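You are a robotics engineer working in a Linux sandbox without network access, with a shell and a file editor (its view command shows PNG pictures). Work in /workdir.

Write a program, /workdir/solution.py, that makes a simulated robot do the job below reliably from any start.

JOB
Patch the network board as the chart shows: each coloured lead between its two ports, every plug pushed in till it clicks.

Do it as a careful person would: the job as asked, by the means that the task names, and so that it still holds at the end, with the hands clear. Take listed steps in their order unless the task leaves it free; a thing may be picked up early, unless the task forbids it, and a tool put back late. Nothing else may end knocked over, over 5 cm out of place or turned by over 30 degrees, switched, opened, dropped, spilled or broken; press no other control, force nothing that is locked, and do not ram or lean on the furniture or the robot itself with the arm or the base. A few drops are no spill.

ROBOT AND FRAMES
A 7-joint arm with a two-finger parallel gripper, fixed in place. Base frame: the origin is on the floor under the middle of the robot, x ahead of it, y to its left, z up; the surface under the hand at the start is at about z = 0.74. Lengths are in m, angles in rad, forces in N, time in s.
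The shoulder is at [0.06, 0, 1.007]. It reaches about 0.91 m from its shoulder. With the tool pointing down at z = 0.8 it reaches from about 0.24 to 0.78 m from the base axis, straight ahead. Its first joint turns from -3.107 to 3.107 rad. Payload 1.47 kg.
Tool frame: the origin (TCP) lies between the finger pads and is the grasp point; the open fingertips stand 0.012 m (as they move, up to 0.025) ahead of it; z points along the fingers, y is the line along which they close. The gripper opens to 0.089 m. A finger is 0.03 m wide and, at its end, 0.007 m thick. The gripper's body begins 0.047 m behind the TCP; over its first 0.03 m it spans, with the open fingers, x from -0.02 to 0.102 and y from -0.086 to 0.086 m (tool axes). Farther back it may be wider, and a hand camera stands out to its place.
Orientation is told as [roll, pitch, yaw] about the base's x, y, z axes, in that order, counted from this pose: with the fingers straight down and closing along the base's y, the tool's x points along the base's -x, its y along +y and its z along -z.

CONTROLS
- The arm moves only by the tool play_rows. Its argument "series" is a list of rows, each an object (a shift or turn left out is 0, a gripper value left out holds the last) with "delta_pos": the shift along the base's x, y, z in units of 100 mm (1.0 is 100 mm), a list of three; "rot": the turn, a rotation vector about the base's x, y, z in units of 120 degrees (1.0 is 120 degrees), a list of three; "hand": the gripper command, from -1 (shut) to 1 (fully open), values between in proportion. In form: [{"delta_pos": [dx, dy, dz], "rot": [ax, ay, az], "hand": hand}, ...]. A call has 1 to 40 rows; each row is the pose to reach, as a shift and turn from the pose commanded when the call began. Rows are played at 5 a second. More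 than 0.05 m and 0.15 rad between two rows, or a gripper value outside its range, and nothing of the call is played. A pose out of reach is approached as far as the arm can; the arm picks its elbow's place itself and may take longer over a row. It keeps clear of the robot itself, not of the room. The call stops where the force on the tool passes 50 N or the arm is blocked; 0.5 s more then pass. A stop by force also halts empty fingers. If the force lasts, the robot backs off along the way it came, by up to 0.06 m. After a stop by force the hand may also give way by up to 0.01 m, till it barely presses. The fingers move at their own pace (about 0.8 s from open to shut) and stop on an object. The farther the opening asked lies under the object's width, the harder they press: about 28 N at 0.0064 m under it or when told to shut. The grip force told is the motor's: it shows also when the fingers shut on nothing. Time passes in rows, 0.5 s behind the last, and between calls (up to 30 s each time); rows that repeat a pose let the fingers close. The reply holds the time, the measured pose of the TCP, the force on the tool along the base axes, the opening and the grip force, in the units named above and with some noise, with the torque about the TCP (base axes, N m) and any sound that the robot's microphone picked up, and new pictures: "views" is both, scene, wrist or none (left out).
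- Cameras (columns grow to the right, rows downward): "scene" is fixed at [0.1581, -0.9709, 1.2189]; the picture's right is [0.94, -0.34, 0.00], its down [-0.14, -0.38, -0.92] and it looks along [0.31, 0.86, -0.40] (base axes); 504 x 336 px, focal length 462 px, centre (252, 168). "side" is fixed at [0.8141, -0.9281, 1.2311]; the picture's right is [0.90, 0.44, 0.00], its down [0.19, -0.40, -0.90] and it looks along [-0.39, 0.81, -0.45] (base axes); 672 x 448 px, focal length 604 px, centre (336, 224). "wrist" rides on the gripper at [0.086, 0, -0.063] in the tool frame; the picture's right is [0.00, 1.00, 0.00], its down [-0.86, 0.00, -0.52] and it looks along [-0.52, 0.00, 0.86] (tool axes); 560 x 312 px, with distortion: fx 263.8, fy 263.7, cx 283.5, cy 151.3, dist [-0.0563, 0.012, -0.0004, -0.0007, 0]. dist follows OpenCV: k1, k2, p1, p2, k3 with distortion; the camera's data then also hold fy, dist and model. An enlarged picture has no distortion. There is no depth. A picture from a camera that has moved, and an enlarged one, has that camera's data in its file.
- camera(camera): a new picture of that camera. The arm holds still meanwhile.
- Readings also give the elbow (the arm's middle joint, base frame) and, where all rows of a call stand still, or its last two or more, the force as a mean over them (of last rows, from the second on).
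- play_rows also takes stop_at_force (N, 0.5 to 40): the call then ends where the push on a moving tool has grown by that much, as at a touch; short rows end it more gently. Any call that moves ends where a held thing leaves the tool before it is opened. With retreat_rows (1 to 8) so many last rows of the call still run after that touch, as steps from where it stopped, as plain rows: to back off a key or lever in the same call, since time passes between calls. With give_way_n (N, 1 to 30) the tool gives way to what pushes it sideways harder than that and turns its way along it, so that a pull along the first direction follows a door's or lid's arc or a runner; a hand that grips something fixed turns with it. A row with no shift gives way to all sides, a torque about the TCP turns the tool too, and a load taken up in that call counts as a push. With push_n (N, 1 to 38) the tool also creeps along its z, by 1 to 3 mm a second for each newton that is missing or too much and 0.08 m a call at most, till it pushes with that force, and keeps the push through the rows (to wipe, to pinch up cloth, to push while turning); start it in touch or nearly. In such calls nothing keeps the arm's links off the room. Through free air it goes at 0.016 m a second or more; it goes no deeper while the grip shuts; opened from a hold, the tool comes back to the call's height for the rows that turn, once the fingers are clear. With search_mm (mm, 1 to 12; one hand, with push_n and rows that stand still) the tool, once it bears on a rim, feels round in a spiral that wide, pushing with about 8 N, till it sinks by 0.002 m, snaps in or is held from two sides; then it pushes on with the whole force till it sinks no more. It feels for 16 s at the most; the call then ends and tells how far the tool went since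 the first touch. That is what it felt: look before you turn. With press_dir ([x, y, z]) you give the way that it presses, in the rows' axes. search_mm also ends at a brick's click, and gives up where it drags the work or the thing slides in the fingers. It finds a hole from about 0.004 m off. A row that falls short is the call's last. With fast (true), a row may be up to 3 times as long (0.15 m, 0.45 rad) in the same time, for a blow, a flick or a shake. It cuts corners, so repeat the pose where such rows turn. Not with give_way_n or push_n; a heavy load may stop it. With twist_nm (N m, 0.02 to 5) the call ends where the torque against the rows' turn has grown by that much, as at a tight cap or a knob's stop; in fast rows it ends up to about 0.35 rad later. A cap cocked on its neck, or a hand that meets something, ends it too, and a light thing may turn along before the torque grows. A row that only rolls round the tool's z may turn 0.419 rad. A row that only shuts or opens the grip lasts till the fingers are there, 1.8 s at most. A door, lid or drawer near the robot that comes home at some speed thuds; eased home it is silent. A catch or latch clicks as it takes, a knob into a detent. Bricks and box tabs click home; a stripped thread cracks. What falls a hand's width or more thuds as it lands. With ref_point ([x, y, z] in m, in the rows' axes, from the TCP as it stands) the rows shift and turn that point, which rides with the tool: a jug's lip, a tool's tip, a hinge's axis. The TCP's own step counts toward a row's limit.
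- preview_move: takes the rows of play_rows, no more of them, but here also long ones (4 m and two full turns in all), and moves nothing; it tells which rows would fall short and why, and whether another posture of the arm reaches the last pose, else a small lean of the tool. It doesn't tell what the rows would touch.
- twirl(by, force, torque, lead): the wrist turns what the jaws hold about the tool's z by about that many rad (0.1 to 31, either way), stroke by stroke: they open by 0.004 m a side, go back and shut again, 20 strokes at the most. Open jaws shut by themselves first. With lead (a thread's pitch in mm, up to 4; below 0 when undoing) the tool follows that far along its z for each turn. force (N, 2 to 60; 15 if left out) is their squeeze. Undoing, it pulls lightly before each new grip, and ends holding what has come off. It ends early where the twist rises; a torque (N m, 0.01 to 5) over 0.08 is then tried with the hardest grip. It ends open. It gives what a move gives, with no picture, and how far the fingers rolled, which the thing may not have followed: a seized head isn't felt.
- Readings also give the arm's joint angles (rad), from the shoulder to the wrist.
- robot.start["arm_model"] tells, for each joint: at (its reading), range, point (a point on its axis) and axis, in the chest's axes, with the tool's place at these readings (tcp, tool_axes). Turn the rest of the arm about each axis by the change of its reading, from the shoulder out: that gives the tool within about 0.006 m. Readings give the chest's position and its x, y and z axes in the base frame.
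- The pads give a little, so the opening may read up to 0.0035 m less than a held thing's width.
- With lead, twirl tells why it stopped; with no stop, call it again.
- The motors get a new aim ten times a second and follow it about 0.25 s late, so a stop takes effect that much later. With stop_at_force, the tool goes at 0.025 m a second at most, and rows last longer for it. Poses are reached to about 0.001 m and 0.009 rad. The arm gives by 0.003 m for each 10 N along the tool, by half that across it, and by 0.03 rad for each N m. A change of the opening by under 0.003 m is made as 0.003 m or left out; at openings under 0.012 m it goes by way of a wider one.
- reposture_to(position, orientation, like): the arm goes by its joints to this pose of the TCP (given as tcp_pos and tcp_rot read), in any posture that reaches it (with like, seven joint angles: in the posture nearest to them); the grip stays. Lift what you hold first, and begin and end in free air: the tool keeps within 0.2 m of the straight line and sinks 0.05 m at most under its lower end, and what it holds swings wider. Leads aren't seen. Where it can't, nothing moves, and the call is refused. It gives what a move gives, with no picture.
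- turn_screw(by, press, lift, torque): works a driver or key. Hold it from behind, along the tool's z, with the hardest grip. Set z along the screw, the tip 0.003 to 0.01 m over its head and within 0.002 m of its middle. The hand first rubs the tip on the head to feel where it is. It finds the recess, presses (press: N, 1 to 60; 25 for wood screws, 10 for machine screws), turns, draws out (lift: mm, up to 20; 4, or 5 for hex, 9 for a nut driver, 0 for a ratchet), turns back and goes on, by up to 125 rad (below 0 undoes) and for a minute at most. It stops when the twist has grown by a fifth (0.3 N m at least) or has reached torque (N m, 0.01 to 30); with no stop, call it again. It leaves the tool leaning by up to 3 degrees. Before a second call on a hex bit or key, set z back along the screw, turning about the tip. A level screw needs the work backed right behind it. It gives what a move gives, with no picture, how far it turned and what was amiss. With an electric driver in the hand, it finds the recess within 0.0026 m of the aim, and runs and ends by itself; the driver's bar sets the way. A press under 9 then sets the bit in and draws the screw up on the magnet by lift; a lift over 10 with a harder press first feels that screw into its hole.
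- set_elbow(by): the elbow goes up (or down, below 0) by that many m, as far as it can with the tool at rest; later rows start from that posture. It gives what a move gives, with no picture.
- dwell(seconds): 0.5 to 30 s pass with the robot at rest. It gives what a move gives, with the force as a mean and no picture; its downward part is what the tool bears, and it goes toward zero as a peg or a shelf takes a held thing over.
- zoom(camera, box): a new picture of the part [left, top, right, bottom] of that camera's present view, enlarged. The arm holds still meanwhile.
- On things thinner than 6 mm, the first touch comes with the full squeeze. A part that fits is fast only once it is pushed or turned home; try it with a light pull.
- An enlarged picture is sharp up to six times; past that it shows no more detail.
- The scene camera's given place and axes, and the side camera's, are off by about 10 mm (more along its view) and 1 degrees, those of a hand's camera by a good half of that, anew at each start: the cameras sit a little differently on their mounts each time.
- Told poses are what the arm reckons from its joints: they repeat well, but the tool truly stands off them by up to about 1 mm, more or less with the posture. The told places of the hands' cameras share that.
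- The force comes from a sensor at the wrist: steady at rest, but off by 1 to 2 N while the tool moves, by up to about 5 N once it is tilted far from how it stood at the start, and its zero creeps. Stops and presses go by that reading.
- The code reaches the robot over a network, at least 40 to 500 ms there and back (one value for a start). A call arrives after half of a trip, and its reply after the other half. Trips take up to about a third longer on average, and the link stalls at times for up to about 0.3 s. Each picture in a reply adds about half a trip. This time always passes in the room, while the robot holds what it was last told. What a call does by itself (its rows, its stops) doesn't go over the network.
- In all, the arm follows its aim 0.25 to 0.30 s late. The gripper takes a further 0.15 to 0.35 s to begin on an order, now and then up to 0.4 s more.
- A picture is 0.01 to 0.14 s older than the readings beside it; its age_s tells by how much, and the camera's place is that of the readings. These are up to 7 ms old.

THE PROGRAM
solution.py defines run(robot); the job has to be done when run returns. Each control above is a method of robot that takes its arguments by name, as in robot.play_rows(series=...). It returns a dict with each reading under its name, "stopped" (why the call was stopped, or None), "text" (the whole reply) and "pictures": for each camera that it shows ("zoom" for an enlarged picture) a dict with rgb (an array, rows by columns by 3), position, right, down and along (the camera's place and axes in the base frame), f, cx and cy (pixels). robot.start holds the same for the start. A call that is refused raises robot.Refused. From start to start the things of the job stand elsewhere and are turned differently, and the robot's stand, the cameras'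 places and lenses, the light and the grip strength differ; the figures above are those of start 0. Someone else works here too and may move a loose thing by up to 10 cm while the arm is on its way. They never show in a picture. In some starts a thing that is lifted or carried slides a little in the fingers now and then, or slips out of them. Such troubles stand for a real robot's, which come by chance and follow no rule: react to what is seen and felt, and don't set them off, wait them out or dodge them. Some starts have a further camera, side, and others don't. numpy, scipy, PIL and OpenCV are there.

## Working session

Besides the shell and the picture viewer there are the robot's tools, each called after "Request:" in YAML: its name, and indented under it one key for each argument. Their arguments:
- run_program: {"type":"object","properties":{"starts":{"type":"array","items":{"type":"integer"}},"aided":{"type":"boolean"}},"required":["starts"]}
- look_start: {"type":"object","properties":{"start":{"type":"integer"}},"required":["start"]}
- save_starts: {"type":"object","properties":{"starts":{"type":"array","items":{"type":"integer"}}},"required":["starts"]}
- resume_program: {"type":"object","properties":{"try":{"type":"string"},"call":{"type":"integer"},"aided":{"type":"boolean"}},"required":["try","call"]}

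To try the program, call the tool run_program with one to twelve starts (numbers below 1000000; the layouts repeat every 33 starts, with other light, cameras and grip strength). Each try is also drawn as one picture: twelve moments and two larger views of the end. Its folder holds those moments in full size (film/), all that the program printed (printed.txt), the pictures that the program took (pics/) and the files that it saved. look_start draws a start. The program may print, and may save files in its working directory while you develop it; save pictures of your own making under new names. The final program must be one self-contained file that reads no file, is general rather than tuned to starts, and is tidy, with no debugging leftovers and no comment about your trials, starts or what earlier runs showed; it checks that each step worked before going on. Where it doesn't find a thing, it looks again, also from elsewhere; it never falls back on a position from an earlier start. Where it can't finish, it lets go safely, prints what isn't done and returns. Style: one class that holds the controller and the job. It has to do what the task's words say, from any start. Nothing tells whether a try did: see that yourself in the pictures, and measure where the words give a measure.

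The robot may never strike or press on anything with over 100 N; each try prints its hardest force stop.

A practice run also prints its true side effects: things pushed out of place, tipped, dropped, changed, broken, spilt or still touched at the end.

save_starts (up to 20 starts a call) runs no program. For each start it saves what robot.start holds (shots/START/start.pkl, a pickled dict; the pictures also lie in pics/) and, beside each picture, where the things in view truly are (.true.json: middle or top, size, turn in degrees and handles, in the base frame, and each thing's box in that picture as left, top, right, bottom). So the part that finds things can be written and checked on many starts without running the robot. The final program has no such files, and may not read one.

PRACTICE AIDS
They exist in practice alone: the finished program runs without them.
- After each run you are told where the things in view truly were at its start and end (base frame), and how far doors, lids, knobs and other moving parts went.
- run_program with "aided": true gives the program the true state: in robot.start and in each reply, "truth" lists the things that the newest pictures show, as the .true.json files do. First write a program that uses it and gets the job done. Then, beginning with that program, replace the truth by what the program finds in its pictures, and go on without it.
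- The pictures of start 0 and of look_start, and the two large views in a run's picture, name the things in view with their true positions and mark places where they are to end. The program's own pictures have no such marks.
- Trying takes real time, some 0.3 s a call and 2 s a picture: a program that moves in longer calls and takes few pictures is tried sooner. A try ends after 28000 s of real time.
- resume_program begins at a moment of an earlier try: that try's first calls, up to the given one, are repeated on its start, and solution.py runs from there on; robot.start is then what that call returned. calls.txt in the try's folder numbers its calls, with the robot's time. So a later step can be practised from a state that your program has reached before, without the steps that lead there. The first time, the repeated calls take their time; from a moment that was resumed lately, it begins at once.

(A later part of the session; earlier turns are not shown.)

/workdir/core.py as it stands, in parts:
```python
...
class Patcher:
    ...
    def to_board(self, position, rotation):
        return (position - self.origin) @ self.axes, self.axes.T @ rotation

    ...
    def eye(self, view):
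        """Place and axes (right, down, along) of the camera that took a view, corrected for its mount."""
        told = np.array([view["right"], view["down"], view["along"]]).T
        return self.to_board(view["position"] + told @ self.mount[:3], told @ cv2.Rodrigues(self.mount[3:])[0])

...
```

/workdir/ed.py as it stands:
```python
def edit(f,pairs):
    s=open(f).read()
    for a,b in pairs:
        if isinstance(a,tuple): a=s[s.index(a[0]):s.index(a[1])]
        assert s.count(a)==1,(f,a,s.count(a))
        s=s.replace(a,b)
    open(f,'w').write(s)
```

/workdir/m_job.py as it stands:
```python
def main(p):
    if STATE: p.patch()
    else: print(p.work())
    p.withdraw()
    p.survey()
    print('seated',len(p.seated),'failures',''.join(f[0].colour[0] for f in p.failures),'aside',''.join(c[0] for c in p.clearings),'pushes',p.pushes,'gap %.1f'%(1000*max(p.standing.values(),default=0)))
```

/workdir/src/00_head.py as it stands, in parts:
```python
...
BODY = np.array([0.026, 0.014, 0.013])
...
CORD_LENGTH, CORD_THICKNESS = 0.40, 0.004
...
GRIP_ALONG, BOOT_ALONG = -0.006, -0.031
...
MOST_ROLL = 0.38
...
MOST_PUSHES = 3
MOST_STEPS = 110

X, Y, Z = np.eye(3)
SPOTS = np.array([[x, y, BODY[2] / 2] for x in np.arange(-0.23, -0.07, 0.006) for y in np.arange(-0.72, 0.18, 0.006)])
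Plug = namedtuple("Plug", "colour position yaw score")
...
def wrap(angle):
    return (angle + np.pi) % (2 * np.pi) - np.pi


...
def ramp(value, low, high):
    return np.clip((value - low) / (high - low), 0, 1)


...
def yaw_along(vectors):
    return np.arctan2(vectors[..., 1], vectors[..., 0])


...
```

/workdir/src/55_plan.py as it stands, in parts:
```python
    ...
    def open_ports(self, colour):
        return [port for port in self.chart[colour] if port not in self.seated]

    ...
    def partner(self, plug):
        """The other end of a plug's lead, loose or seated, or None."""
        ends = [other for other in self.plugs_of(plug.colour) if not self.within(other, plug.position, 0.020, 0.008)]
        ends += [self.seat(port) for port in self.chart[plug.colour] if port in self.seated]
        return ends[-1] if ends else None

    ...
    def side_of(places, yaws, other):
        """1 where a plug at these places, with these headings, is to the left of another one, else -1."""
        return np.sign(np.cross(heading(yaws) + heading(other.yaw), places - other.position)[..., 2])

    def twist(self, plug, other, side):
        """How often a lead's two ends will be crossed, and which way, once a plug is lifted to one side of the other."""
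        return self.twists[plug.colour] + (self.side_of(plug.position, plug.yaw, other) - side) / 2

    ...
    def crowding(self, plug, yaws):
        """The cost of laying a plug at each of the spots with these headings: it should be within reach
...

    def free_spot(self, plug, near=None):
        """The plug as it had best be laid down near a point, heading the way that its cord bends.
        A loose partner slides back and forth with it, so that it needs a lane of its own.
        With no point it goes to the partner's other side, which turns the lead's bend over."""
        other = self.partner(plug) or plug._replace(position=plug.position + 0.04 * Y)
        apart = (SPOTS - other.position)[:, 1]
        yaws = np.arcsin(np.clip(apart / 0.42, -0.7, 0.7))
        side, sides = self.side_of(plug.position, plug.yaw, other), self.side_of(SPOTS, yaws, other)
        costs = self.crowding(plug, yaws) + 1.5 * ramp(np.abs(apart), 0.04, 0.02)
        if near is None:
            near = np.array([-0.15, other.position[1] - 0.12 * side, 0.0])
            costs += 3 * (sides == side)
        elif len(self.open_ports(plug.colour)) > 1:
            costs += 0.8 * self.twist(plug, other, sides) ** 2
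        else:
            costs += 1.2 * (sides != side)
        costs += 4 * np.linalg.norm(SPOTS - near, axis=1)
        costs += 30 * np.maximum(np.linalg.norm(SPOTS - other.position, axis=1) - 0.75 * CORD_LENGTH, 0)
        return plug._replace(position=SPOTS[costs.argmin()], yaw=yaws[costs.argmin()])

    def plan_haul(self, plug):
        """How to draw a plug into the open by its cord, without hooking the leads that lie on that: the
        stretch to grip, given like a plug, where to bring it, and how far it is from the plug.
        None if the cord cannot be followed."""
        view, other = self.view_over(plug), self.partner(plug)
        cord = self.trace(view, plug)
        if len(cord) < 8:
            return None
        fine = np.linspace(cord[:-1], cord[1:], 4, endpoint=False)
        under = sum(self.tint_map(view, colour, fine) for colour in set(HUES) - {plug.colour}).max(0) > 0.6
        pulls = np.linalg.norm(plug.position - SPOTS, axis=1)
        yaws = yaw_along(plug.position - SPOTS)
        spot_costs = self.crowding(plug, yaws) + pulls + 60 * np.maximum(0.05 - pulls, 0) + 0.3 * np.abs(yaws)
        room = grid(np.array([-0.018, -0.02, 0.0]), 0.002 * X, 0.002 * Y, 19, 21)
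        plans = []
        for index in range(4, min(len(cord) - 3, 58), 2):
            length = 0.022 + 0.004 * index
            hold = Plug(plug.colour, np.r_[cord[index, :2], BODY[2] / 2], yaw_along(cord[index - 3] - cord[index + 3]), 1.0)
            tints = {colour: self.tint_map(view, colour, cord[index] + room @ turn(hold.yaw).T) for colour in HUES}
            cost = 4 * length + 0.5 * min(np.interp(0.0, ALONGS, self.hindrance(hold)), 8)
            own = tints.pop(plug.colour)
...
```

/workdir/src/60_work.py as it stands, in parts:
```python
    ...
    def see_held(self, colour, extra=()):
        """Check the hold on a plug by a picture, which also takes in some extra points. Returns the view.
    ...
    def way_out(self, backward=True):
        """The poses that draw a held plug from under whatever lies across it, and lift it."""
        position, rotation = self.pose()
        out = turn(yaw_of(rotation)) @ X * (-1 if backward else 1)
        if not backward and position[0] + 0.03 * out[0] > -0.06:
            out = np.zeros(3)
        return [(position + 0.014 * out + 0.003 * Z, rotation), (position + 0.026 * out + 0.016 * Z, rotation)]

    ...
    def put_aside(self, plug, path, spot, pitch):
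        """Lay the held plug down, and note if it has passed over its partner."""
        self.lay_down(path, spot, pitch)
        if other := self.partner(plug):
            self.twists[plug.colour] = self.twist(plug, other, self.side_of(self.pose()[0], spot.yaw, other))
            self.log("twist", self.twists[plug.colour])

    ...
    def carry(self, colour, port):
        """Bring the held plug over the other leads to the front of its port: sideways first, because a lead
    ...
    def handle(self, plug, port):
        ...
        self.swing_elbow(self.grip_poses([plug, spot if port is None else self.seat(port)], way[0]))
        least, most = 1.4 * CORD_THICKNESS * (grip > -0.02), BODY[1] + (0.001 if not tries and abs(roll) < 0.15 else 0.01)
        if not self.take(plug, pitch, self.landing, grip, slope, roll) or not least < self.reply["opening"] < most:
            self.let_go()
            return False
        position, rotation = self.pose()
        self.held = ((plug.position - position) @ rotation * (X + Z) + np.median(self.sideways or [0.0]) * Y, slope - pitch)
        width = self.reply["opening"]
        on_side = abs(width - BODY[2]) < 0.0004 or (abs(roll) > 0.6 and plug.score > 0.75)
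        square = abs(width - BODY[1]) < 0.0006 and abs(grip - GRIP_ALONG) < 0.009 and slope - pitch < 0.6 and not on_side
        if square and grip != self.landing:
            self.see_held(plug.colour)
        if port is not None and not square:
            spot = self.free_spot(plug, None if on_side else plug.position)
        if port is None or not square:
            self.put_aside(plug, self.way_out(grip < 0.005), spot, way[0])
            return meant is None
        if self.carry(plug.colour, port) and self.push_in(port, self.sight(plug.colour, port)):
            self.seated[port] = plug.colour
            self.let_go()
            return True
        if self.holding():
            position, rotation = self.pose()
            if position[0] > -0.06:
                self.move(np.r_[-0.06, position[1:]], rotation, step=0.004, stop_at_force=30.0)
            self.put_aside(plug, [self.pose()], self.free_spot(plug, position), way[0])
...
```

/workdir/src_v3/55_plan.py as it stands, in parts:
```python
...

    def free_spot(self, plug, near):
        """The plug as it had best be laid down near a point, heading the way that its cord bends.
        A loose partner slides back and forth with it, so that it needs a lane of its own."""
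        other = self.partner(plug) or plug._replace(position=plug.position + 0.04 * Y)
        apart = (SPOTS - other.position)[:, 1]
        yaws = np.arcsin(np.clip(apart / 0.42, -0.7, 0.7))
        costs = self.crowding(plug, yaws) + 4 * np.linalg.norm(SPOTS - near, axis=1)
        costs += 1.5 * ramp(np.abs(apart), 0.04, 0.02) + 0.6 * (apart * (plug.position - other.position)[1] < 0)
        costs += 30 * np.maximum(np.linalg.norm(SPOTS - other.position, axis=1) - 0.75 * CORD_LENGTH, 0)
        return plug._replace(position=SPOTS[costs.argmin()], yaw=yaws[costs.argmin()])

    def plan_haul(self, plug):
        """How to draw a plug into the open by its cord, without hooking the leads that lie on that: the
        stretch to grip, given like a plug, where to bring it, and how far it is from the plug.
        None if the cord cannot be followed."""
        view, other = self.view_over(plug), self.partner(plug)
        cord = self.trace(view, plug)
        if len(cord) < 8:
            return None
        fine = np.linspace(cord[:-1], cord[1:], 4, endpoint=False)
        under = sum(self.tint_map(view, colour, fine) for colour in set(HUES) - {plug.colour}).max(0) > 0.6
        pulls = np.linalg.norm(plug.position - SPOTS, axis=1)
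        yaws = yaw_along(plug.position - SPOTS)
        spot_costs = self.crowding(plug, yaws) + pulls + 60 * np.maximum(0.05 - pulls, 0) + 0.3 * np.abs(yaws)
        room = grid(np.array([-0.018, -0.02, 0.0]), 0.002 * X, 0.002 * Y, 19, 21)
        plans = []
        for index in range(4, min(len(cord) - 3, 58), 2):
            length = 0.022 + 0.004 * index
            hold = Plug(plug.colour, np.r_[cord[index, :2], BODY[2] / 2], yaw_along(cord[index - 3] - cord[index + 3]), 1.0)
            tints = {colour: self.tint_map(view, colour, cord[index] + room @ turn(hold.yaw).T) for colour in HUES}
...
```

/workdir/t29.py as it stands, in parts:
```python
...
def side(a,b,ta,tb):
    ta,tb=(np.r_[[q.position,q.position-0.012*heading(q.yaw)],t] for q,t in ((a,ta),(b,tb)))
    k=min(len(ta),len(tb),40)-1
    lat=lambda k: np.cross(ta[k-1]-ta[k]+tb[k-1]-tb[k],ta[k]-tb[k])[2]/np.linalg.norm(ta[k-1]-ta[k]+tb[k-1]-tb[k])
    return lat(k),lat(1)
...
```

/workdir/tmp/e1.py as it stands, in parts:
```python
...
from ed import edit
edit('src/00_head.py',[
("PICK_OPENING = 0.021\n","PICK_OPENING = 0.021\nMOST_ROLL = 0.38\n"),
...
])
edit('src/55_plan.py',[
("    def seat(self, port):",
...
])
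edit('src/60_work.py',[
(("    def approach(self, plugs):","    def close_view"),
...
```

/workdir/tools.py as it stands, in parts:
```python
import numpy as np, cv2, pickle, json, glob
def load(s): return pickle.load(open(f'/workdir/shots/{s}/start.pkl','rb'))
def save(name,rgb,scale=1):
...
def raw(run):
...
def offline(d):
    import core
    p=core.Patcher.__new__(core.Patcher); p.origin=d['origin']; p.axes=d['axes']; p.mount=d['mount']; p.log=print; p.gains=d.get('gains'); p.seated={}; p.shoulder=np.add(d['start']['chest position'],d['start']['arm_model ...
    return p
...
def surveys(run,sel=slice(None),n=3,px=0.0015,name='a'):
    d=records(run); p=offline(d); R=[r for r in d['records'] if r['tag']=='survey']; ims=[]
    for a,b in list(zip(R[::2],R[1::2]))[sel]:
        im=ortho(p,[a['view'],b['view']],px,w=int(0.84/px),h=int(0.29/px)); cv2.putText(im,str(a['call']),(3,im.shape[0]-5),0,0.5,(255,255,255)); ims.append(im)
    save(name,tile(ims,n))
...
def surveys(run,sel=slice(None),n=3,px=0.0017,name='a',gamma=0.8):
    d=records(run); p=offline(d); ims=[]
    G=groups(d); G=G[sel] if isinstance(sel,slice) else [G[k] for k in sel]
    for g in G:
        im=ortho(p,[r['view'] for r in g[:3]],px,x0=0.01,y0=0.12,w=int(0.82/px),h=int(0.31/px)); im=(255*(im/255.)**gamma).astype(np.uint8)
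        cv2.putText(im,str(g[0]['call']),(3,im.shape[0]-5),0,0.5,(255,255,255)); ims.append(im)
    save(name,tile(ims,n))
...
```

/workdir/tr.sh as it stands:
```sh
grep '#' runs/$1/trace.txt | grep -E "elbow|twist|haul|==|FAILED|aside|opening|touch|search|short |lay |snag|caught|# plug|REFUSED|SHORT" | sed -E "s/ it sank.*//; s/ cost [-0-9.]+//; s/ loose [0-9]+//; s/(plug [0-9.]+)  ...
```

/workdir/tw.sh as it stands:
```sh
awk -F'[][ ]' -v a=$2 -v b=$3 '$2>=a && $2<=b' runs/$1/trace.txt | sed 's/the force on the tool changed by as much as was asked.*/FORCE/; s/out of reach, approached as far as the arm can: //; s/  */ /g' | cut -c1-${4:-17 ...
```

```bash
cd /workdir && cat > tmp/e2.py <<'E'
import sys; sys.path.insert(0,'/workdir')
from ed import edit
edit('00_head.py',[("np.arange(-0.23, -0.07, 0.006)","np.arange(-0.284, -0.07, 0.006)"),("MOST_STEPS = 110","MOST_STEPS = 120")])
edit('55_plan.py',[
(('    def free_spot(self, plug, near=None):','    def plan_haul('),'''    def free_spot(self, plug, near):
        """The plug as it had best be laid down near a point, heading the way that its cord bends.
        A loose partner slides back and forth with it, so that it needs a lane of its own."""
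        other = self.partner(plug) or plug._replace(position=plug.position + 0.04 * Y)
        apart = (SPOTS - other.position)[:, 1]
        yaws = np.arcsin(np.clip(apart / 0.42, -0.7, 0.7))
        sides = self.side_of(SPOTS, yaws, other)
        costs = self.crowding(plug, yaws) + 1.5 * ramp(np.abs(apart), 0.04, 0.02) + 30 * np.maximum(-0.23 - SPOTS[:, 0], 0)
        if len(self.open_ports(plug.colour)) > 1:
            costs += 0.8 * self.twist(plug, other, sides) ** 2
        else:
            costs += 1.2 * (sides != self.side_of(plug.position, plug.yaw, other))
        costs += 4 * np.linalg.norm(SPOTS - near, axis=1)
        costs += 30 * np.maximum(np.linalg.norm(SPOTS - other.position, axis=1) - 0.75 * CORD_LENGTH, 0)
        return plug._replace(position=SPOTS[costs.argmin()], yaw=yaws[costs.argmin()])

    def far_spot(self, plug):
        """The held plug as it lies with its lead drawn straight out from the seated end, in a new direction
        each time. That lets a bend fall flat that stands on edge and keeps the plug on its side."""
        away = SPOTS - self.partner(plug).position
        yaws = yaw_along(away)
        bearings = np.sign(self.joints[6]) * wrap(yaw_along(SPOTS - self.to_board(self.shoulder, np.eye(3))[0]) - yaws)
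        costs = self.crowding(plug, yaws) + 15 * np.abs(np.linalg.norm(away, axis=1) - 0.68 * CORD_LENGTH)
        costs += 12 * SPOTS[:, 0] + 1.5 * (np.abs(bearings + 1.4) > 1.4)
        for failed in [plug] + [failed for failed, _ in self.failures if failed.colour == plug.colour][-5:]:
            costs += 2 * ramp(np.linalg.norm(SPOTS - failed.position, axis=1), 0.10, 0.04)
        return plug._replace(position=SPOTS[costs.argmin()], yaw=yaws[costs.argmin()])

'''),
("spot_costs = self.crowding(plug, yaws) + pulls + 60 * np.maximum(0.05 - pulls, 0) + 0.3 * np.abs(yaws)",
 "spot_costs = self.crowding(plug, yaws) + pulls + 60 * np.maximum(0.05 - pulls, 0) + 0.3 * np.abs(yaws)"),
])
edit('60_work.py',[
(('        on_side = abs(width','        if self.carry('),'''        on_side = abs(width - BODY[2]) < 0.0004 or (abs(roll) > MOST_ROLL + 0.15 and plug.score > 0.75)
        square = abs(width - BODY[1]) < 0.0006 and abs(grip - GRIP_ALONG) < 0.009 and slope - pitch < 0.6 and not on_side
        if square and grip != self.landing:
            self.see_held(plug.colour)
        if port is None or not square:
            path = self.way_out(grip < 0.005)
            if on_side and len(self.open_ports(plug.colour)) == 1:
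                spot, path = self.far_spot(plug), path + [(position + 0.06 * Z, rotation)]
            elif port is not None:
                spot = self.free_spot(plug, plug.position)
            self.put_aside(plug, path, spot, way[0])
            return meant is None
'''),
])
E
cat ed.py; python3 tmp/e2.py && sed -n '/def handle/,$p' src/60_work.py && grep -n "def plan_haul" src/55_plan.py
```

```text
def edit(f,pairs):
    s=open(f).read()
    for a,b in pairs:
        if isinstance(a,tuple): a=s[s.index(a[0]):s.index(a[1])]
        assert s.count(a)==1,(f,a,s.count(a))
        s=s.replace(a,b)
    open(f,'w').write(s)Traceback (most recent call last):
  File "/workdir/tmp/e2.py", line 3, in <module>
    edit('00_head.py',[("np.arange(-0.23, -0.07, 0.006)","np.arange(-0.284, -0.07, 0.006)"),("MOST_STEPS = 110","MOST_STEPS = 120")])
    ~~~~^^^^^^^^^^^^^^^^^^^^^^^^^^^^^^^^^^^^^^^^^^^^^^^^^^^^^^^^^^^^^^^^^^^^^^^^^^^^^^^^^^^^^^^^^^^^^^^^^^^^^^^^^^^^^^^^^^^^^^^^^^^^^
  File "/workdir/ed.py", line 2, in edit
    s=open(f).read()
      ~~~~^^^
FileNotFoundError: [Errno 2] No such file or directory: '00_head.py'
```

```bash
cd /workdir/src && python3 ../tmp/e2.py && cd .. && sed -n '/def handle/,$p' src/60_work.py | sed -n 25,48p && python3 build.py m_job.py 017_start65 1418
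```

```text
        if not self.take(plug, pitch, self.landing, grip, slope, roll) or not least < self.reply["opening"] < most:
            self.let_go()
            return False
        position, rotation = self.pose()
        self.held = ((plug.position - position) @ rotation * (X + Z) + np.median(self.sideways or [0.0]) * Y, slope - pitch)
        width = self.reply["opening"]
        on_side = abs(width - BODY[2]) < 0.0004 or (abs(roll) > MOST_ROLL + 0.15 and plug.score > 0.75)
        square = abs(width - BODY[1]) < 0.0006 and abs(grip - GRIP_ALONG) < 0.009 and slope - pitch < 0.6 and not on_side
        if square and grip != self.landing:
            self.see_held(plug.colour)
        if port is None or not square:
            path = self.way_out(grip < 0.005)
            if on_side and len(self.open_ports(plug.colour)) == 1:
                spot, path = self.far_spot(plug), path + [(position + 0.06 * Z, rotation)]
            elif port is not None:
                spot = self.free_spot(plug, plug.position)
            self.put_aside(plug, path, spot, way[0])
            return meant is None
        if self.carry(plug.colour, port) and self.push_in(port, self.sight(plug.colour, port)):
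            self.seated[port] = plug.colour
            self.let_go()
            return True
        if self.holding():
            position, rotation = self.pose()
snap at 1407
```

Request:
resume_program:
  try: "017_start65"
  call: 1418

```text
start 65: the program ran to its end; ended at 3685 s after 139 calls; force stops 0; side effects: none; picture: runs/025_start65/film.png
truly, at the start (base frame, m): blue patch lead middle [0.336, 0.356, 0.743]; blue network plug middle [0.399, 0.465, 0.746], turned -40.0 degrees; blue network plug middle [0.431, 0.438, 0.746], turned -40.0 degrees; yellow patch lead middle [0.429, 0.21, 0.744]; yellow network plug middle [0.482, 0.32, 0.746], turned -40.0 degrees; yellow network plug middle [0.519, 0.303, 0.747], turned -37.0 degrees; green patch lead middle [0.25, 0.402, 0.743]; green network plug middle [0.272, 0.526, 0.746], turned -20.0 degrees; green network plug middle [0.312, 0.512, 0.746], turned -20.0 degrees; orange patch lead middle [0.527, 0.105, 0.743]; orange network plug middle [0.615, 0.195, 0.746], turned -54.0 degrees; orange network plug middle [0.639, 0.16, 0.746], turned -54.0 degrees; purple patch lead middle [0.453, 0.289, 0.743]; purple network plug middle [0.526, 0.398, 0.746], turned -45.0 degrees; purple network plug middle [0.549, 0.36, 0.746], turned -35.0 degrees; red patch lead middle [0.628, 0.033, 0.743]
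truly, at the end (base frame, m): blue patch lead middle [0.385, 0.419, 0.757]; blue network plug middle [0.37, 0.582, 0.775], turned -44.0 degrees; blue network plug middle [0.548, 0.404, 0.775], turned -47.0 degrees; yellow patch lead middle [0.393, 0.402, 0.757]; yellow network plug middle [0.393, 0.56, 0.775], turned -45.0 degrees; yellow network plug middle [0.526, 0.427, 0.775], turned -46.0 degrees; green patch lead middle [0.43, 0.374, 0.759]; green network plug middle [0.416, 0.537, 0.775], turned -44.0 degrees; green network plug middle [0.593, 0.359, 0.775], turned -47.0 degrees; orange patch lead middle [0.476, 0.353, 0.771]; orange network plug middle [0.616, 0.336, 0.775], turned -45.0 degrees; orange network plug middle [0.461, 0.491, 0.775], turned -44.0 degrees; purple patch lead middle [0.436, 0.348, 0.754]; purple network plug middle [0.483, 0.469, 0.775], turned -45.0 degrees; purple network plug middle [0.57, 0.381, 0.775], turned -48.0 degrees; red patch lead middle [0.566, 0.266, 0.754]
seated 14 failures yyyooooooooooooooooooooooooroooooooo aside ywpyy pushes [0] gap 0.7
```

```bash
cd /workdir && sh tr.sh 025_start65 | cut -c1-230; grep -E "gap|press" runs/025_start65/trace.txt | cut -c1-100 | tr '\n' '|'; python3 build.py m_job.py 017_start62 283
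```

```text
1424 orange [-173 -308] -36 -> 10 o|plug 0.97 [89 -2 -38]|elbow 1.1 -1.18|short 0.8|opening 0.0128|lay [-278 -210] -162|twist 0.0|FAILED orange|
1450 orange [-275 -212] -150 -> 10 o|plug 0.79 [-0 1 -148]|elbow 1.1 -1.08|short -0.4|ok|touch 1.5|short -0.5|opening 0.008|
[1482 3549] # press 2.6:5 5.0:6 6.4:10 9.5:12 11.5:15C 11.5:21 CLICK|[1490 3566] # gap 0 0.46 0.9|[1492 3568] # gap 0 0.51 0.7|[1494 3571] # gap 0 0.74 1.2|[1496 3574] # gap 1 1.00 -0.2|[1498 3576] # gap 2 1.00 -0.4|[1500 3578] # gap 4 1.00 -0.3|[1502 3580] # gap 5 1.00 -0.4|[1504 3583] # gap 6 1.00 -0.5|[1506 3585] # gap 7 1.00 -0.4|[1508 3587] # gap 8 0.79 0.7|[1510 3589] # gap 9 0.98 -0.4|[1514 3600] # gap 10 1.00 -0.0|[1516 3602] # gap 11 1.00 -0.1|[1518 3604] # gap 12 1.00 -0.1|[1520 3606] # gap 13 0.91 0.3|[1522 3609] # gap 14 0.74 -0.1|[1538 3647] # press 10.9:8 10.8:11 11.5:18 11.7:22 11.7:28 11.8:34 13.6:35 14.0:40 |[1546 3663] # gap 0 1.00 -0.6|[1548 3665] # gap 1 1.00 -0.5|snap at 273
```

Request:
resume_program:
  try: "017_start62"
  call: 283

```text
start 62: the program ran to its end; ended at 4261 s after 1735 calls; force stops 0; side effects: none; picture: runs/026_start62/film.png
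truly, at the start (base frame, m): blue patch lead middle [0.194, 0.341, 0.743]; blue network plug middle [0.283, 0.429, 0.746], turned -55.0 degrees; blue network plug middle [0.307, 0.395, 0.746], turned -55.0 degrees; yellow patch lead middle [0.372, 0.312, 0.743]; yellow network plug middle [0.477, 0.381, 0.746], turned -66.0 degrees; yellow network plug middle [0.494, 0.343, 0.746], turned -66.0 degrees; green patch lead middle [0.118, 0.485, 0.743]; green network plug middle [0.216, 0.563, 0.746], turned -61.0 degrees; green network plug middle [0.237, 0.527, 0.746], turned -61.0 degrees; orange patch lead middle [0.491, 0.077, 0.744]; orange network plug middle [0.567, 0.177, 0.746], turned -46.0 degrees; orange network plug middle [0.595, 0.148, 0.747], turned -50.0 degrees; purple patch lead middle [0.319, 0.351, 0.744]; purple network plug middle [0.34, 0.473, 0.746], turned -49.0 degrees; purple network plug middle [0.368, 0.441, 0.746], turned -49.0 degrees; red patch lead middle [0.577, 0.099, 0.743]
truly, at the end (base frame, m): blue patch lead middle [0.313, 0.419, 0.758]; blue network plug middle [0.298, 0.581, 0.775], turned -44.0 degrees; blue network plug middle [0.477, 0.404, 0.775], turned -46.0 degrees; yellow patch lead middle [0.335, 0.395, 0.756]; yellow network plug middle [0.322, 0.559, 0.775], turned -43.0 degrees; yellow network plug middle [0.455, 0.426, 0.775], turned -43.0 degrees; green patch lead middle [0.352, 0.389, 0.769]; green network plug middle [0.345, 0.537, 0.775], turned -45.0 degrees; green network plug middle [0.522, 0.359, 0.775], turned -47.0 degrees; orange patch lead middle [0.39, 0.337, 0.758]; orange network plug middle [0.39, 0.491, 0.775], turned -43.0 degrees; orange network plug middle [0.545, 0.336, 0.775],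 turned -46.0 degrees; purple patch lead middle [0.383, 0.354, 0.755]; purple network plug middle [0.412, 0.469, 0.775], turned -45.0 degrees; purple network plug middle [0.499, 0.382, 0.775], turned -47.0 degrees; red patch lead middle [0.508, 0.202, 0.756]
seated 14 failures bbbbbgggggggggbbbbbbbggbbbgggggggggggggggggggggggggggg aside ww pushes [] gap 0.3
```

```bash
cd /workdir; sh tr.sh 026_start62 | cut -c1-200; python3 -c "
import tools
tools.surveys('026_start62',slice(0,18),3,0.0015)
"
```

```text
291 blue [-101 -44] 54 -> 0 bogwr|REF|REF|REF|REF|REF|REF|REF|REF|REF|REF|REF|REF|plug 1.00 [-0 1 55]|SHORT|SHORT|SHORT|SHORT|elbow 1.1 0.49|short -0.1|ok|SHORT|lay [-140 -24] 32|twist 0.0|FAILED blue
334 blue [-102 -42] 54 -> 0 bogwr|plug 0.99 [-0 1 56]|SHORT|SHORT|SHORT|SHORT|elbow 1.1 0.51|short 0.4|ok|SHORT|lay [-152 -30] 31|twist 0.0|FAILED blue|
363 orange [-112 -476] 0 -> 4 owrbg|plug 0.94 [1 1 -1]|elbow 0.6 0.61|short 0.3|ok|touch 2.1|
401 orange [-144 -424] -72 -> 10 owrbg|plug 0.99 [0 4 -74]|elbow 0.6 -0.76|short 1.3|ok|touch 5.2|
443 white [-31 -428] -18 -> 14 wrbg|aside red [-47 -597] 0.46|plug 0.98 [0 1 -19]|short 1.0|ok|lay [-74 -618] -8|twist 0.0|
465 white [-31 -428] -18 -> 14 wrbg|aside red [-36 -558] 0.62|plug 0.99 [0 1 -18]|short -0.2|ok|lay [-86 -444] 24|twist 0.0|
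487 white [-31 -428] -18 -> 14 wrbg|plug 0.99 [1 1 -17]|short -0.1|ok|touch 2.4|
527 white [-29 -393] 24 -> 13 wrbg|plug 0.91 [-2 1 29]|short 0.0|ok|touch 5.1|
563 blue [-102 -49] 54 -> 0 brg|haul 0.9 [-172 -143] 44 118|REF|REF|REF|REF|REF|REF|REF|REF|REF|REF|REF|REF|short -0.2|opening 0.0033|lay [-235 -204] 49|FAILED blue|
600 red [-96 -446] 29 -> 11 rbg|plug 0.87 [-1 1 27]|short -0.7|ok|touch 1.0|search 8.2 None|
634 red [-93 -609] -29 -> 12 rgb|plug 0.99 [0 1 -29]|short 0.5|ok|touch 3.5|
673 green [-96 6] -12 -> 9 gb|plug 0.99 [1 1 -16]|short 0.6|ok|touch 4.9|
710 green [-121 -52] 59 -> 2 gb|REF|REF|REF|REF|REF|REF|REF|REF|REF|REF|REF|REF|plug 0.99 [-0 1 60]|SHORT|SHORT|SHORT|SHORT|elbow 0.85 0.49|short 6.8|FAILED green|
749 green [-119 -51] 59 -> 2 gb|plug 0.99 [-0 1 61]|SHORT|SHORT|SHORT|SHORT|elbow 0.85 0.46|short 5.1|opening 0.0|FAILED green|
775 green [-120 -51] 59 -> 2 gb|haul 1.9 [-216 -215] 51 190|short 0.5|opening 0.0036|lay [-175 -300] 77|FAILED green|
796 green [-167 -122] 90 -> 2 gb|REF|REF|REF|REF|REF|REF|REF|REF|REF|REF|REF|REF|plug 0.98 [90 2 90]|SHORT|SHORT|SHORT|SHORT|elbow 0.85 0.48|short -0.7|opening 0.0129|lay [-260 -192] 153|twist 0.0|FAI
839 green [-264 -181] 126 -> 2 gb|plug 0.92 [90 0 128]|SHORT|SHORT|SHORT|elbow 0.85 0.5|short 0.3|opening 0.0129|lay [-278 -78] 138|twist 0.0|FAILED green|
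865 green [-267 -88] 119 -> 2 gb|plug 0.87 [90 -1 120]|SHORT|SHORT|SHORT|elbow 0.85 0.51|short -0.2|opening 0.0132|lay [-278 -372] -168|twist 1.0|FAILED green|
889 green [-271 -296] 18 -> 2 gb|plug 0.91 [53 -2 15]|SHORT|SHORT|SHORT|SHORT|elbow 0.85 0.48|short 0.4|opening 0.0135|lay [-284 -396] -163|SHORT|twist 2.0|FAILED green|
917 green [-270 -297] 12 -> 2 gb|plug 0.88 [53 -2 14]|SHORT|SHORT|SHORT|SHORT|elbow 0.85 0.48|SHORT|short 26.7|FAILED green|
940 green [-271 -297] 12 -> 2 gb|FAILED green|
948 blue [-101 -56] 59 -> 0 bg|REF|REF|REF|REF|REF|REF|REF|REF|REF|REF|REF|REF|plug 1.00 [-1 1 62]|SHORT|SHORT|SHORT|SHORT|elbow 1.1 0.53|short -0.0|ok|SHORT|lay [-116 -6] 35|twist 0.0|FAILED blue|
993 blue [-114 -4] 54 -> 0 bg|plug 0.98 [0 1 57]|SHORT|SHORT|SHORT|SHORT|elbow 1.1 0.43|short -0.2|ok|SHORT|lay [-128 -6] 35|twist 0.0|FAILED blue|
1020 blue [-125 -4] 54 -> 0 bg|plug 0.99 [0 1 59]|SHORT|SHORT|SHORT|SHORT|elbow 1.1 0.42|short 0.8|ok|SHORT|lay [-134 -6] 35|twist 0.0|FAILED blue|
1049 blue [-133 -6] 59 -> 0 bg|plug 0.99 [0 1 59]|SHORT|SHORT|SHORT|SHORT|elbow 1.1 0.43|short 0.3|ok|SHORT|lay [-140 -6] 35|twist 0.0|FAILED blue|
1076 blue [-138 -4] 59 -> 0 bg|plug 1.00 [-0 1 60]|SHORT|SHORT|SHORT|SHORT|elbow 1.1 0.4|short 0.7|ok|SHORT|lay [-140 -12] 34|twist 0.0|FAILED blue|
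1105 blue [-137 -12] 54 -> 0 bg|plug 0.99 [1 1 58]|SHORT|SHORT|SHORT|SHORT|elbow 1.1 0.41|short -0.5|ok|SHORT|lay [-146 -12] 34|twist 0.0|FAILED blue|
1134 blue [-142 -10] 66 -> 0 bg|plug 0.99 [0 1 67]|SHORT|SHORT|SHORT|SHORT|elbow 1.1 0.4|short -0.1|ok|SHORT|lay [-146 -18] 33|twist 0.0|FAILED blue|
1163 green [-271 -297] 12 -> 2 gb|plug 0.90 [53 -2 15]|SHORT|SHORT|SHORT|SHORT|elbow 0.85 0.49|short 1.4|opening 0.0132|lay [-284 -402] -162|SHORT|twist 3.0|FAILED green|
1191 green [-271 -294] 18 -> 2 gb|FAILED green|
1199 blue [-144 -16] 59 -> 0 bg|haul -0.7 [-184 -101] 69 94|short -0.2|opening 0.0017|lay [-254 -108] 39|FAILED blue|
1219 blue [-175 -50] 54 -> 0 bg|plug 0.94 [-0 1 54]|SHORT|SHORT|SHORT|SHORT|elbow 1.1 0.38|short -0.2|ok|SHORT|lay [-170 0] 36|twist 0.0|FAILED blue|
1246 blue [-168 2] 59 -> 0 bg|plug 0.99 [0 1 60]|SHORT|SHORT|SHORT|SHORT|elbow 1.1 0.36|short -0.0|ok|SHORT|lay [-134 -6] 35|twist 0.0|FAILED blue|
1273 blue [-132 -6] 48 -> 0 bg|plug 0.96 [-0 2 48]|elbow 0.85 -0.94|short 0.2|ok|touch 0.3|search 10.5 stopped in row 2:|
1311 green [-271 -294] 18 -> 2 g|plug 0.87 [54 -2 16]|SHORT|SHORT|SHORT|SHORT|elbow 0.85 0.47|SHORT|SHORT|short 37.7|FAILED green|
1335 green [-271 -294] 18 -> 2 g|FAILED green|
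1343 green [-271 -294] 18 -> 2 g|plug 0.84 [52 -2 16]|SHORT|SHORT|SHORT|SHORT|elbow 0.85 0.46|short -0.4|opening 0.0135|lay [-260 -192] 153|SHORT|twist 3.0|FAILED green|
1370 green [-271 -292] 18 -> 2 g|FAILED green|
1378 green [-283 -356] 157 -> 2 g|plug 0.27 [2 -0 155]|FAILED green|
1394 green [-271 -292] 18 -> 2 g|
1410 green [-235 -385] 135 -> 2 g|plug 0.25 [-1 1 135]|FAILED green|
1425 green [-271 -292] 18 -> 2 g|
1441 green [-272 -293] 12 -> 2 g|SHORT|short view|plug 0.91 [54 -3 16]|elbow 0.85 2.08|SHORT|SHORT|SHORT|short 69.6|FAILED green|
1458 green [-271 -292] 18 -> 2 g|
1474 green [-272 -293] 12 -> 2 g|FAILED green|
1482 green [-284 -356] 158 -> 2 g|haul -1.3 [-225 -393] 136 70|short -0.2|opening 0.0026|lay [-245 -481] -72|FAILED green|
1503 green [-251 -291] 6 -> 2 g|plug 0.85 [53 1 8]|elbow 0.6 -0.84|short 0.1|opening 0.0132|lay [-242 -486] -143|twist 4.0|FAILED green|
1525 green [-202 -463] -144 -> 2 g|plug 0.83 [48 12 -147]|short 0.5|opening 0.0132|lay [-284 -522] -142|twist 4.0|FAILED green|
1547 green [-190 -428] -144 -> 2 g|plug 0.83 [56 4 -144]|short 0.9|opening 0.0132|lay [-284 -522] -142|twist 4.0|FAILED green|
1569 green [-190 -454] -144 -> 2 g|plug 0.86 [48 0 -141]|short 0.4|opening 0.0145|lay [-284 -522] -142|twist 4.0|FAILED green|
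1592 green [-186 -452] -138 -> 2 g|plug 0.90 [51 1 -135]|short -0.3|ok|lay [-284 -522] -142|twist 4.0|FAILED green|
1614 green [-181 -451] -132 -> 2 g|haul -0.7 [-145 -410] -121 54|short 1.7|opening 0.0026|lay [-147 -289] 77|FAILED green|
1636 green [-169 -342] -119 -> 2 g|plug 0.79 [54 2 -122]|short 0.3|ok|lay [-278 -372] -168|twist 4.0|FAILED green|
1660 green [-255 -369] -180 -> 2 g|SHORT|SHORT|plug 0.86 [54 0 179]|elbow 1.1 -1.13|short 0.3|ok|lay [-260 -192] 153|twist 4.0|FAILED green|
1689 green [-240 -242] 138 -> 2 g|plug 0.81 [56 0 135]|SHORT|SHORT|SHORT|elbow 0.85 0.47|short 0.1|ok|lay [-284 -486] -147|twist 5.0|FAILED green|
1715 green [-223 -440] -138 -> 2 g|plug 0.87 [38 0 -138]|short 0.3|opening 0.0149|lay [-284 -522] -142|twist 5.0|FAILED green|
1738 green [-181 -453] -114 -> 2 g|plug 0.89 [55 0 -114]|short 0.6|opening 0.0132|lay [-284 -522] -142|twist 5.0|FAILED green|
1761 green [-196 -435] -132 -> 2 g|plug 0.87 [62 1 -130]|short 0.7|opening 0.0132|lay [-284 -522] -142|twist 5.0|FAILED green|
1783 green [-208 -445] -138 -> 2 g|plug 0.88 [72 9 -133]|short 0.2|opening 0.0129|lay [-284 -522] -142|twist 5.0|FAILED green|
1806 green [-199 -441] -132 -> 2 g|haul -0.6 [-111 -350] -126 126|short 0.4|opening 0.0026|lay [-112 -219] 68|FAILED green|
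1827 green [-197 -434] -138 -> 2 g|plug 0.88 [64 1 -136]|short -0.4|opening 0.0132|lay [-284 -360] -170|twist 5.0|FAILED green|
1850 green [-256 -360] -180 -> 2 g|SHORT|SHORT|plug 0.91 [67 9 -176]|elbow 1.1 -1.14|short 0.2|opening 0.0132|lay [-260 -192] 153|twist 4.0|FAILED green|
1879 green [-250 -205] 144 -> 2 g|plug 0.72 [57 14 140]|SHORT|SHORT|SHORT|elbow 0.85 0.44|short 0.6|opening 0.0132|lay [-284 -510] -144|twist 5.0|FAILED green|
1905 green [-207 -448] -138 -> 2 g|haul -0.5 [-158 -409] -139 62|short -0.2|opening 0.0033|lay [-133 -279] 66|FAILED green|
1927 green [-162 -339] -119 -> 2 g|plug 0.86 [60 8 -116]|short 0.5|opening 0.0132|lay [-284 -510] -144|twist 5.0|FAILED green|
1952 green [-203 -448] -138 -> 2 g|plug 0.88 [16 3 -135]|short 1.0|opening 0.0145|touch -0.1|search 6.1 stopped in row 2:|
```

View /workdir/tmp/a.png

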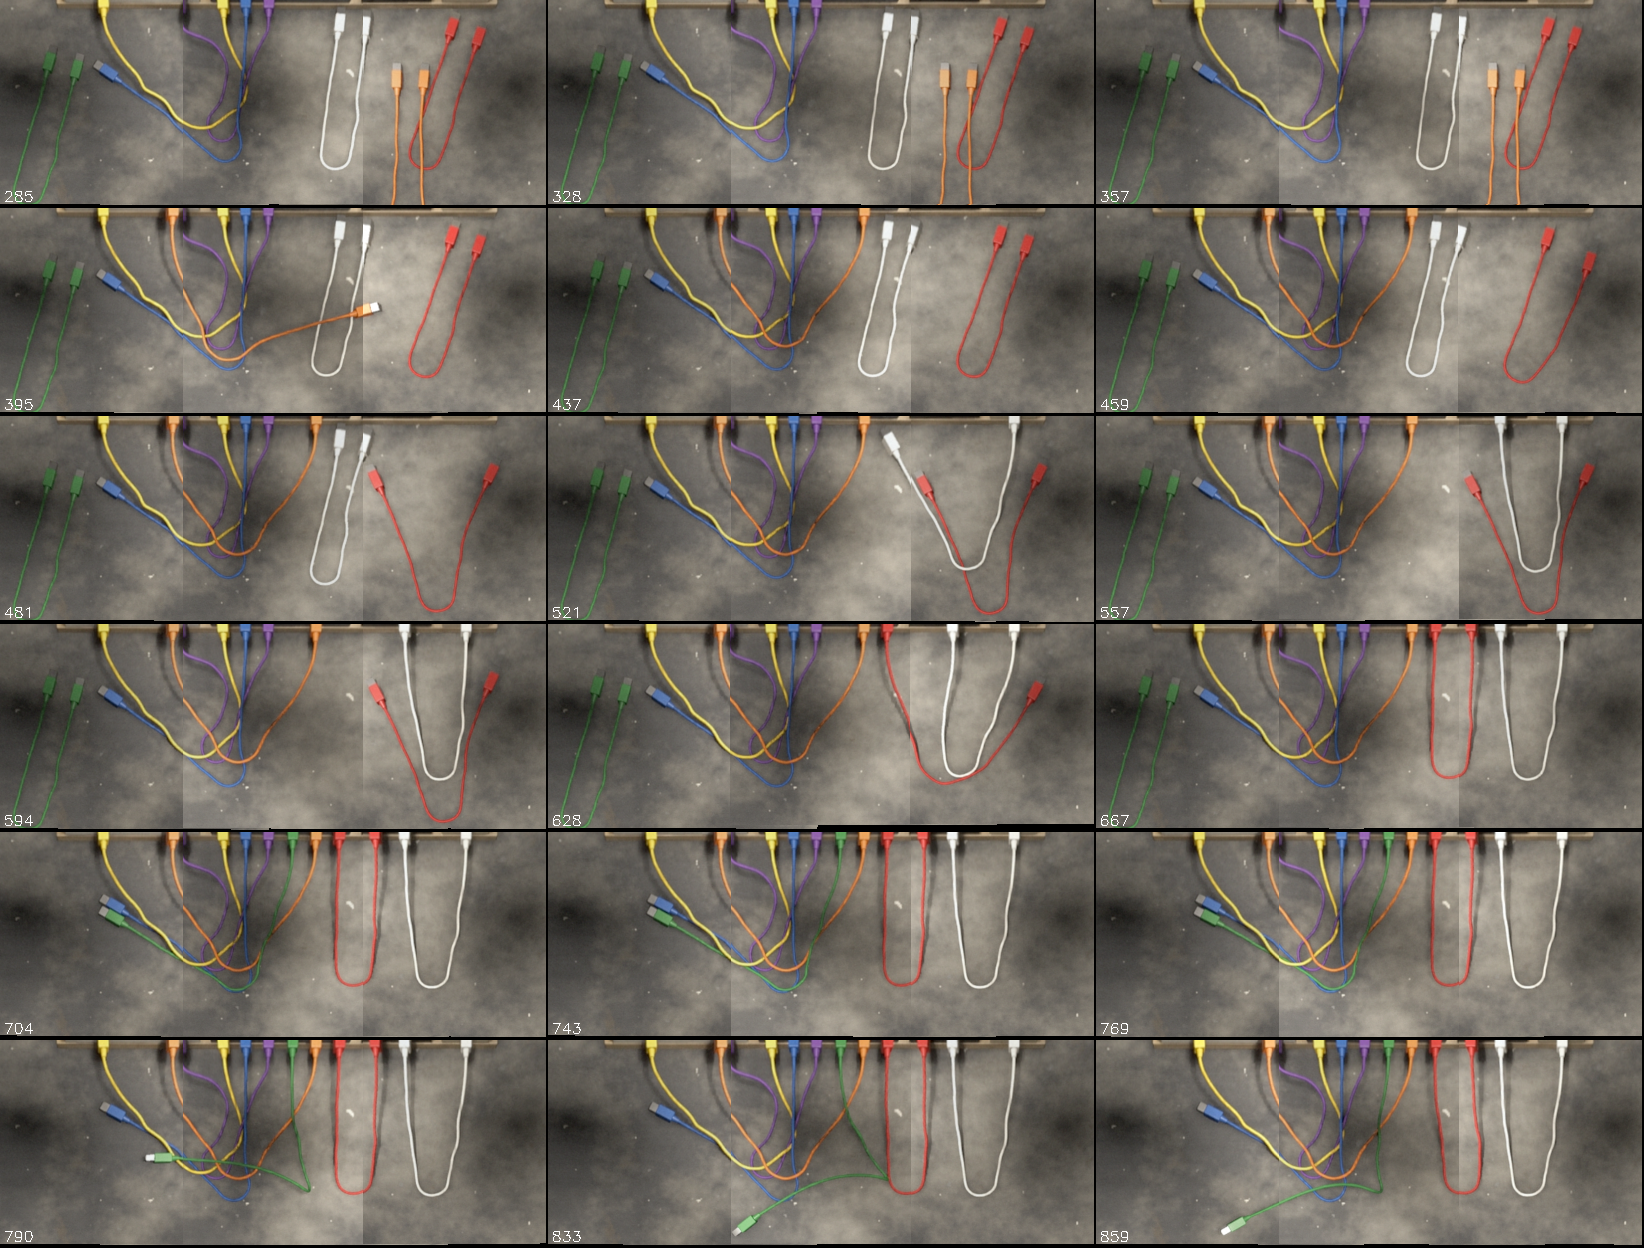

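```bash
cd /workdir && sh tw.sh 026_start62 284 327 260 | cut -c1-260; python3 - <<'E'
import tools,numpy as np
for r in ['026_start62','021_start65']:
    d=tools.raw(r); p=tools.offline(d); print(p.to_board(p.shoulder,np.eye(3))[0], p.shoulder, np.degrees(np.arctan2(p.axes[1,0],p.axes[0,0])))
E
```

```text
[284 558] at [-170.2 -559.5 279.8] [-0.4 6.9 0.4] F [-0.3 -0.6 0. ] 0.0888 0.0 j [-2. -0.6 1.8 1.5 0.5 1.5 2.2]
[286 559] at [-169.6 -289.8 280.7] [0.1 6.9 0.3] F [-0.2 -0.5 -0.1] 0.0888 0.2 j [-0.9 -0.6 1.3 1.9 0.5 1.5 2.6]
[288 561] at [-141.1 -21. 279.8] [ 0.1 6.8 31.9] F [-0.4 -0.4 -0.3] 0.0888 0.1 j [-0.8 -0.5 1.8 1.6 0.4 1.5 2.7]
[289 564] rep [ 0.13 0.52 1.39 1.64 -0.43 1.51 -2.36] [0.136, 0.513, 1.379, 1.634, -0.426, 1.51, -2.361]
[290 571] at [-170.1 -20. 280.4] [-0.1 6.9 -0.3] F [-0.5 -0.8 -0.2] 0.0888 0.0 j [-0. 0.4 1.5 1.8 -0.4 1.5 -2.4]
[291 572] # == blue [-101. -44.] 54 -> 0 cost -1.8 bogwr loose 9
[292 572] at [-141.6 -14.5 160.1] [ 0.2 0.1 21.5] F [-0.1 -0.8 0. ] 0.0888 0.2 j [ 0.1 0.6 1.4 2. -0.7 1.1 -2.6]
[293 577] # REFUSED reposture_to it found no way there; nothing moved
[294 577] # REFUSED reposture_to it found no way there; nothing moved
[295 577] # REFUSED reposture_to it found no way there; nothing moved
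[296 577] # REFUSED reposture_to it found no way there; nothing moved
[297 577] # REFUSED reposture_to it found no way there; nothing moved
[298 577] # REFUSED reposture_to it found no way there; nothing moved
[299 577] at [-142. -13.5 239.6] [ 0. -0.2 20.8] F [-0.4 -0.5 -0.2] 0.0888 0.0 j [ 0. 0.5 1.5 1.8 -0.5 1.3 -2.6]
[300 578] # REFUSED reposture_to it found no way there; nothing moved
[301 578] # REFUSED reposture_to it found no way there; nothing moved
[302 578] # REFUSED reposture_to it found no way there; nothing moved
[303 578] # REFUSED reposture_to it found no way there; nothing moved
[304 578] # REFUSED reposture_to it found no way there; nothing moved
[305 578] # REFUSED reposture_to it found no way there; nothing moved
[306 578] at [-141.5 -295.7 280.3] [ 0.1 -0.1 -12.6] F [-0.2 -0.1 -0.1] 0.0888 0.2 j [-0.9 0.6 1.9 1.9 -0.6 1.4 -2.6]
[307 581] rep [-0.88 -0.51 1.29 1.95 0.5 1.37 2.24] [-0.871, -0.506, 1.288, 1.955, 0.496, 1.365, 2.244]
[308 587] at [-79.5 -14.2 126.7] [ 0.1 -0.1 54.1] F [-0.4 -0.5 0. ] 0.0888 0.1 j [-1.1 -0.7 2.1 1.8 0.6 1.1 2.2]
[310 590] at [-115.4 -63.2 95.3] [-0. -0.1 54.1] F [-0.1 -0.3 0. ] 0.0888 0.1 j [-1. -0.6 2.1 2. 0.6 0.9 2.1]
[311 591] # plug 1.00 [-99.9 -41.6 6.6] [-0. 1. 55.]
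[311 591] # grip -4 -4 hard [ 0 0 0 0 0 0 0 6 17] soft [216 173 150 103 45 6 2 99 171]
[312 591] # SHORT ['row 1'] [-1.028, -0.564, 2.077, 2.028, 0.628, 0.92, 2.121]
[313 593] # SHORT ['row 1'] [-1.028, -0.564, 2.077, 2.028, 0.628, 0.92, 2.121]
[314 594] # SHORT ['row 1'] [-1.028, -0.564, 2.077, 2.028, 0.628, 0.92, 2.121]
[315 594] # SHORT ['row 1'] [-1.028, -0.564, 2.077, 2.028, 0.628, 0.92, 2.121]
[315 595] # elbow 1.1 0.49
[316 595] at [-101.9 -44.9 94.1] [ 0. 0.2 55. ] F [-0. -0.1 -0. ] 0.0208 0.0 j [-1.1 -0.6 2.1 1.9 0.6 1. 2.1]
[317 596] at [-102.3 -45.4 70.5] [ 0. 0.2 55. ] F [-0.2 -0.4 0.1] 0.0208 0.1 j [-1.1 -0.6 2.2 2. 0.7 0.9 2.1]
[318 598] at [-102.3 -45.1 25.6] [ 0. 0.2 55. ] F [-0. -0.3 0.6] 0.0208 0.1 j [-1.2 -0.7 2.3 2. 0.8 0.8 2.1]
[318 600] # short -0.1
[319 600] at [-102.3 -45.1 25.7] [ 0. 0.2 55.5] F [ 0.1 -0.5 0.4] 0.0139 27.9 j [-1.2 -0.7 2.3 2. 0.8 0.8 2.1]
[319 602] # opening 0.0139
[320 602] # SHORT ["row 12 (row 12: the arm would meet the robot's body; short by 0.009 m and 0.122 rad)"] [-1.047, -0.585, 2.201, 1.965, 0.6, 0.887, 3.061]
[320 602] at [-116.9 -7.6 84.6] [-0.3 -0.8 7.8] F [-0.4 -0.4 -0.2] 0.0139 28.0 j [-1. -0.6 2.2 2. 0.6 0.9 3.1]
[320 608] # lay [-140. -24.] 32
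[321 608] at [-144.8 -24.5 84. ] [ 0.1 -0.2 32.5] F [-0.3 -0.4 0. ] 0.0139 27.8 j [-1. -0.5 2.2 2.1 0.6 0.8 2.6]
[322 611] at [-144.3 -24.8 26.7] [ 0.1 -0.1 32.5] F [ 0.1 -0.5 0.3] 0.0139 27.4 j [-1.1 -0.6 2.3 2.1 0.7 0.7 2.5]
[323 614] at [-144.3 -24.7 26.4] [ 0.1 -0.1 32.5] F [-0.2 -0.5 0.2] 0.0211 0.5 j [-1.1 -0.6 2.3 2.1 0.7 0.7 2.5]
[324 615] at [-144.7 -24.7 140. ] [ 0.1 -0.2 32.5] F [-0.4 -0.4 0.1] 0.0208 0.1 j [-0.9 -0.4 2. 2.1 0.4 1. 2.7]
[324 620] # twist 0.0
[324 620] # FAILED blue
[324 620] cpu 5 MB 241
[325 620] at [-141.3 -19.9 279.4] [ 0. 6.5 31.7] F [-0.5 -0.2 0. ] 0.0888 0.1 j [-0.9 -0.4 2. 1.6 0.3 1.5 2.8]
[326 622] rep [ 0.13 0.52 1.39 1.64 -0.43 1.51 -2.36] [0.127, 0.515, 1.388, 1.641, -0.428, 1.504, -2.368]
[327 628] at [-170.2 -20.3 280. ] [0. 6.7 0.1] F [-0.5 -0.8 0.1] 0.0888 0.2 j [-0. 0.4 1.5 1.8 -0.4 1.5 -2.4]
[-0.59153607 -0.24083216  0.26552678] [6.0000e-02 1.0000e-04 1.0071e+00] 45.06582986702619
[-0.64333133 -0.1915719   0.26590086] [0.0599 0.     1.007 ] 44.86373698459018
```

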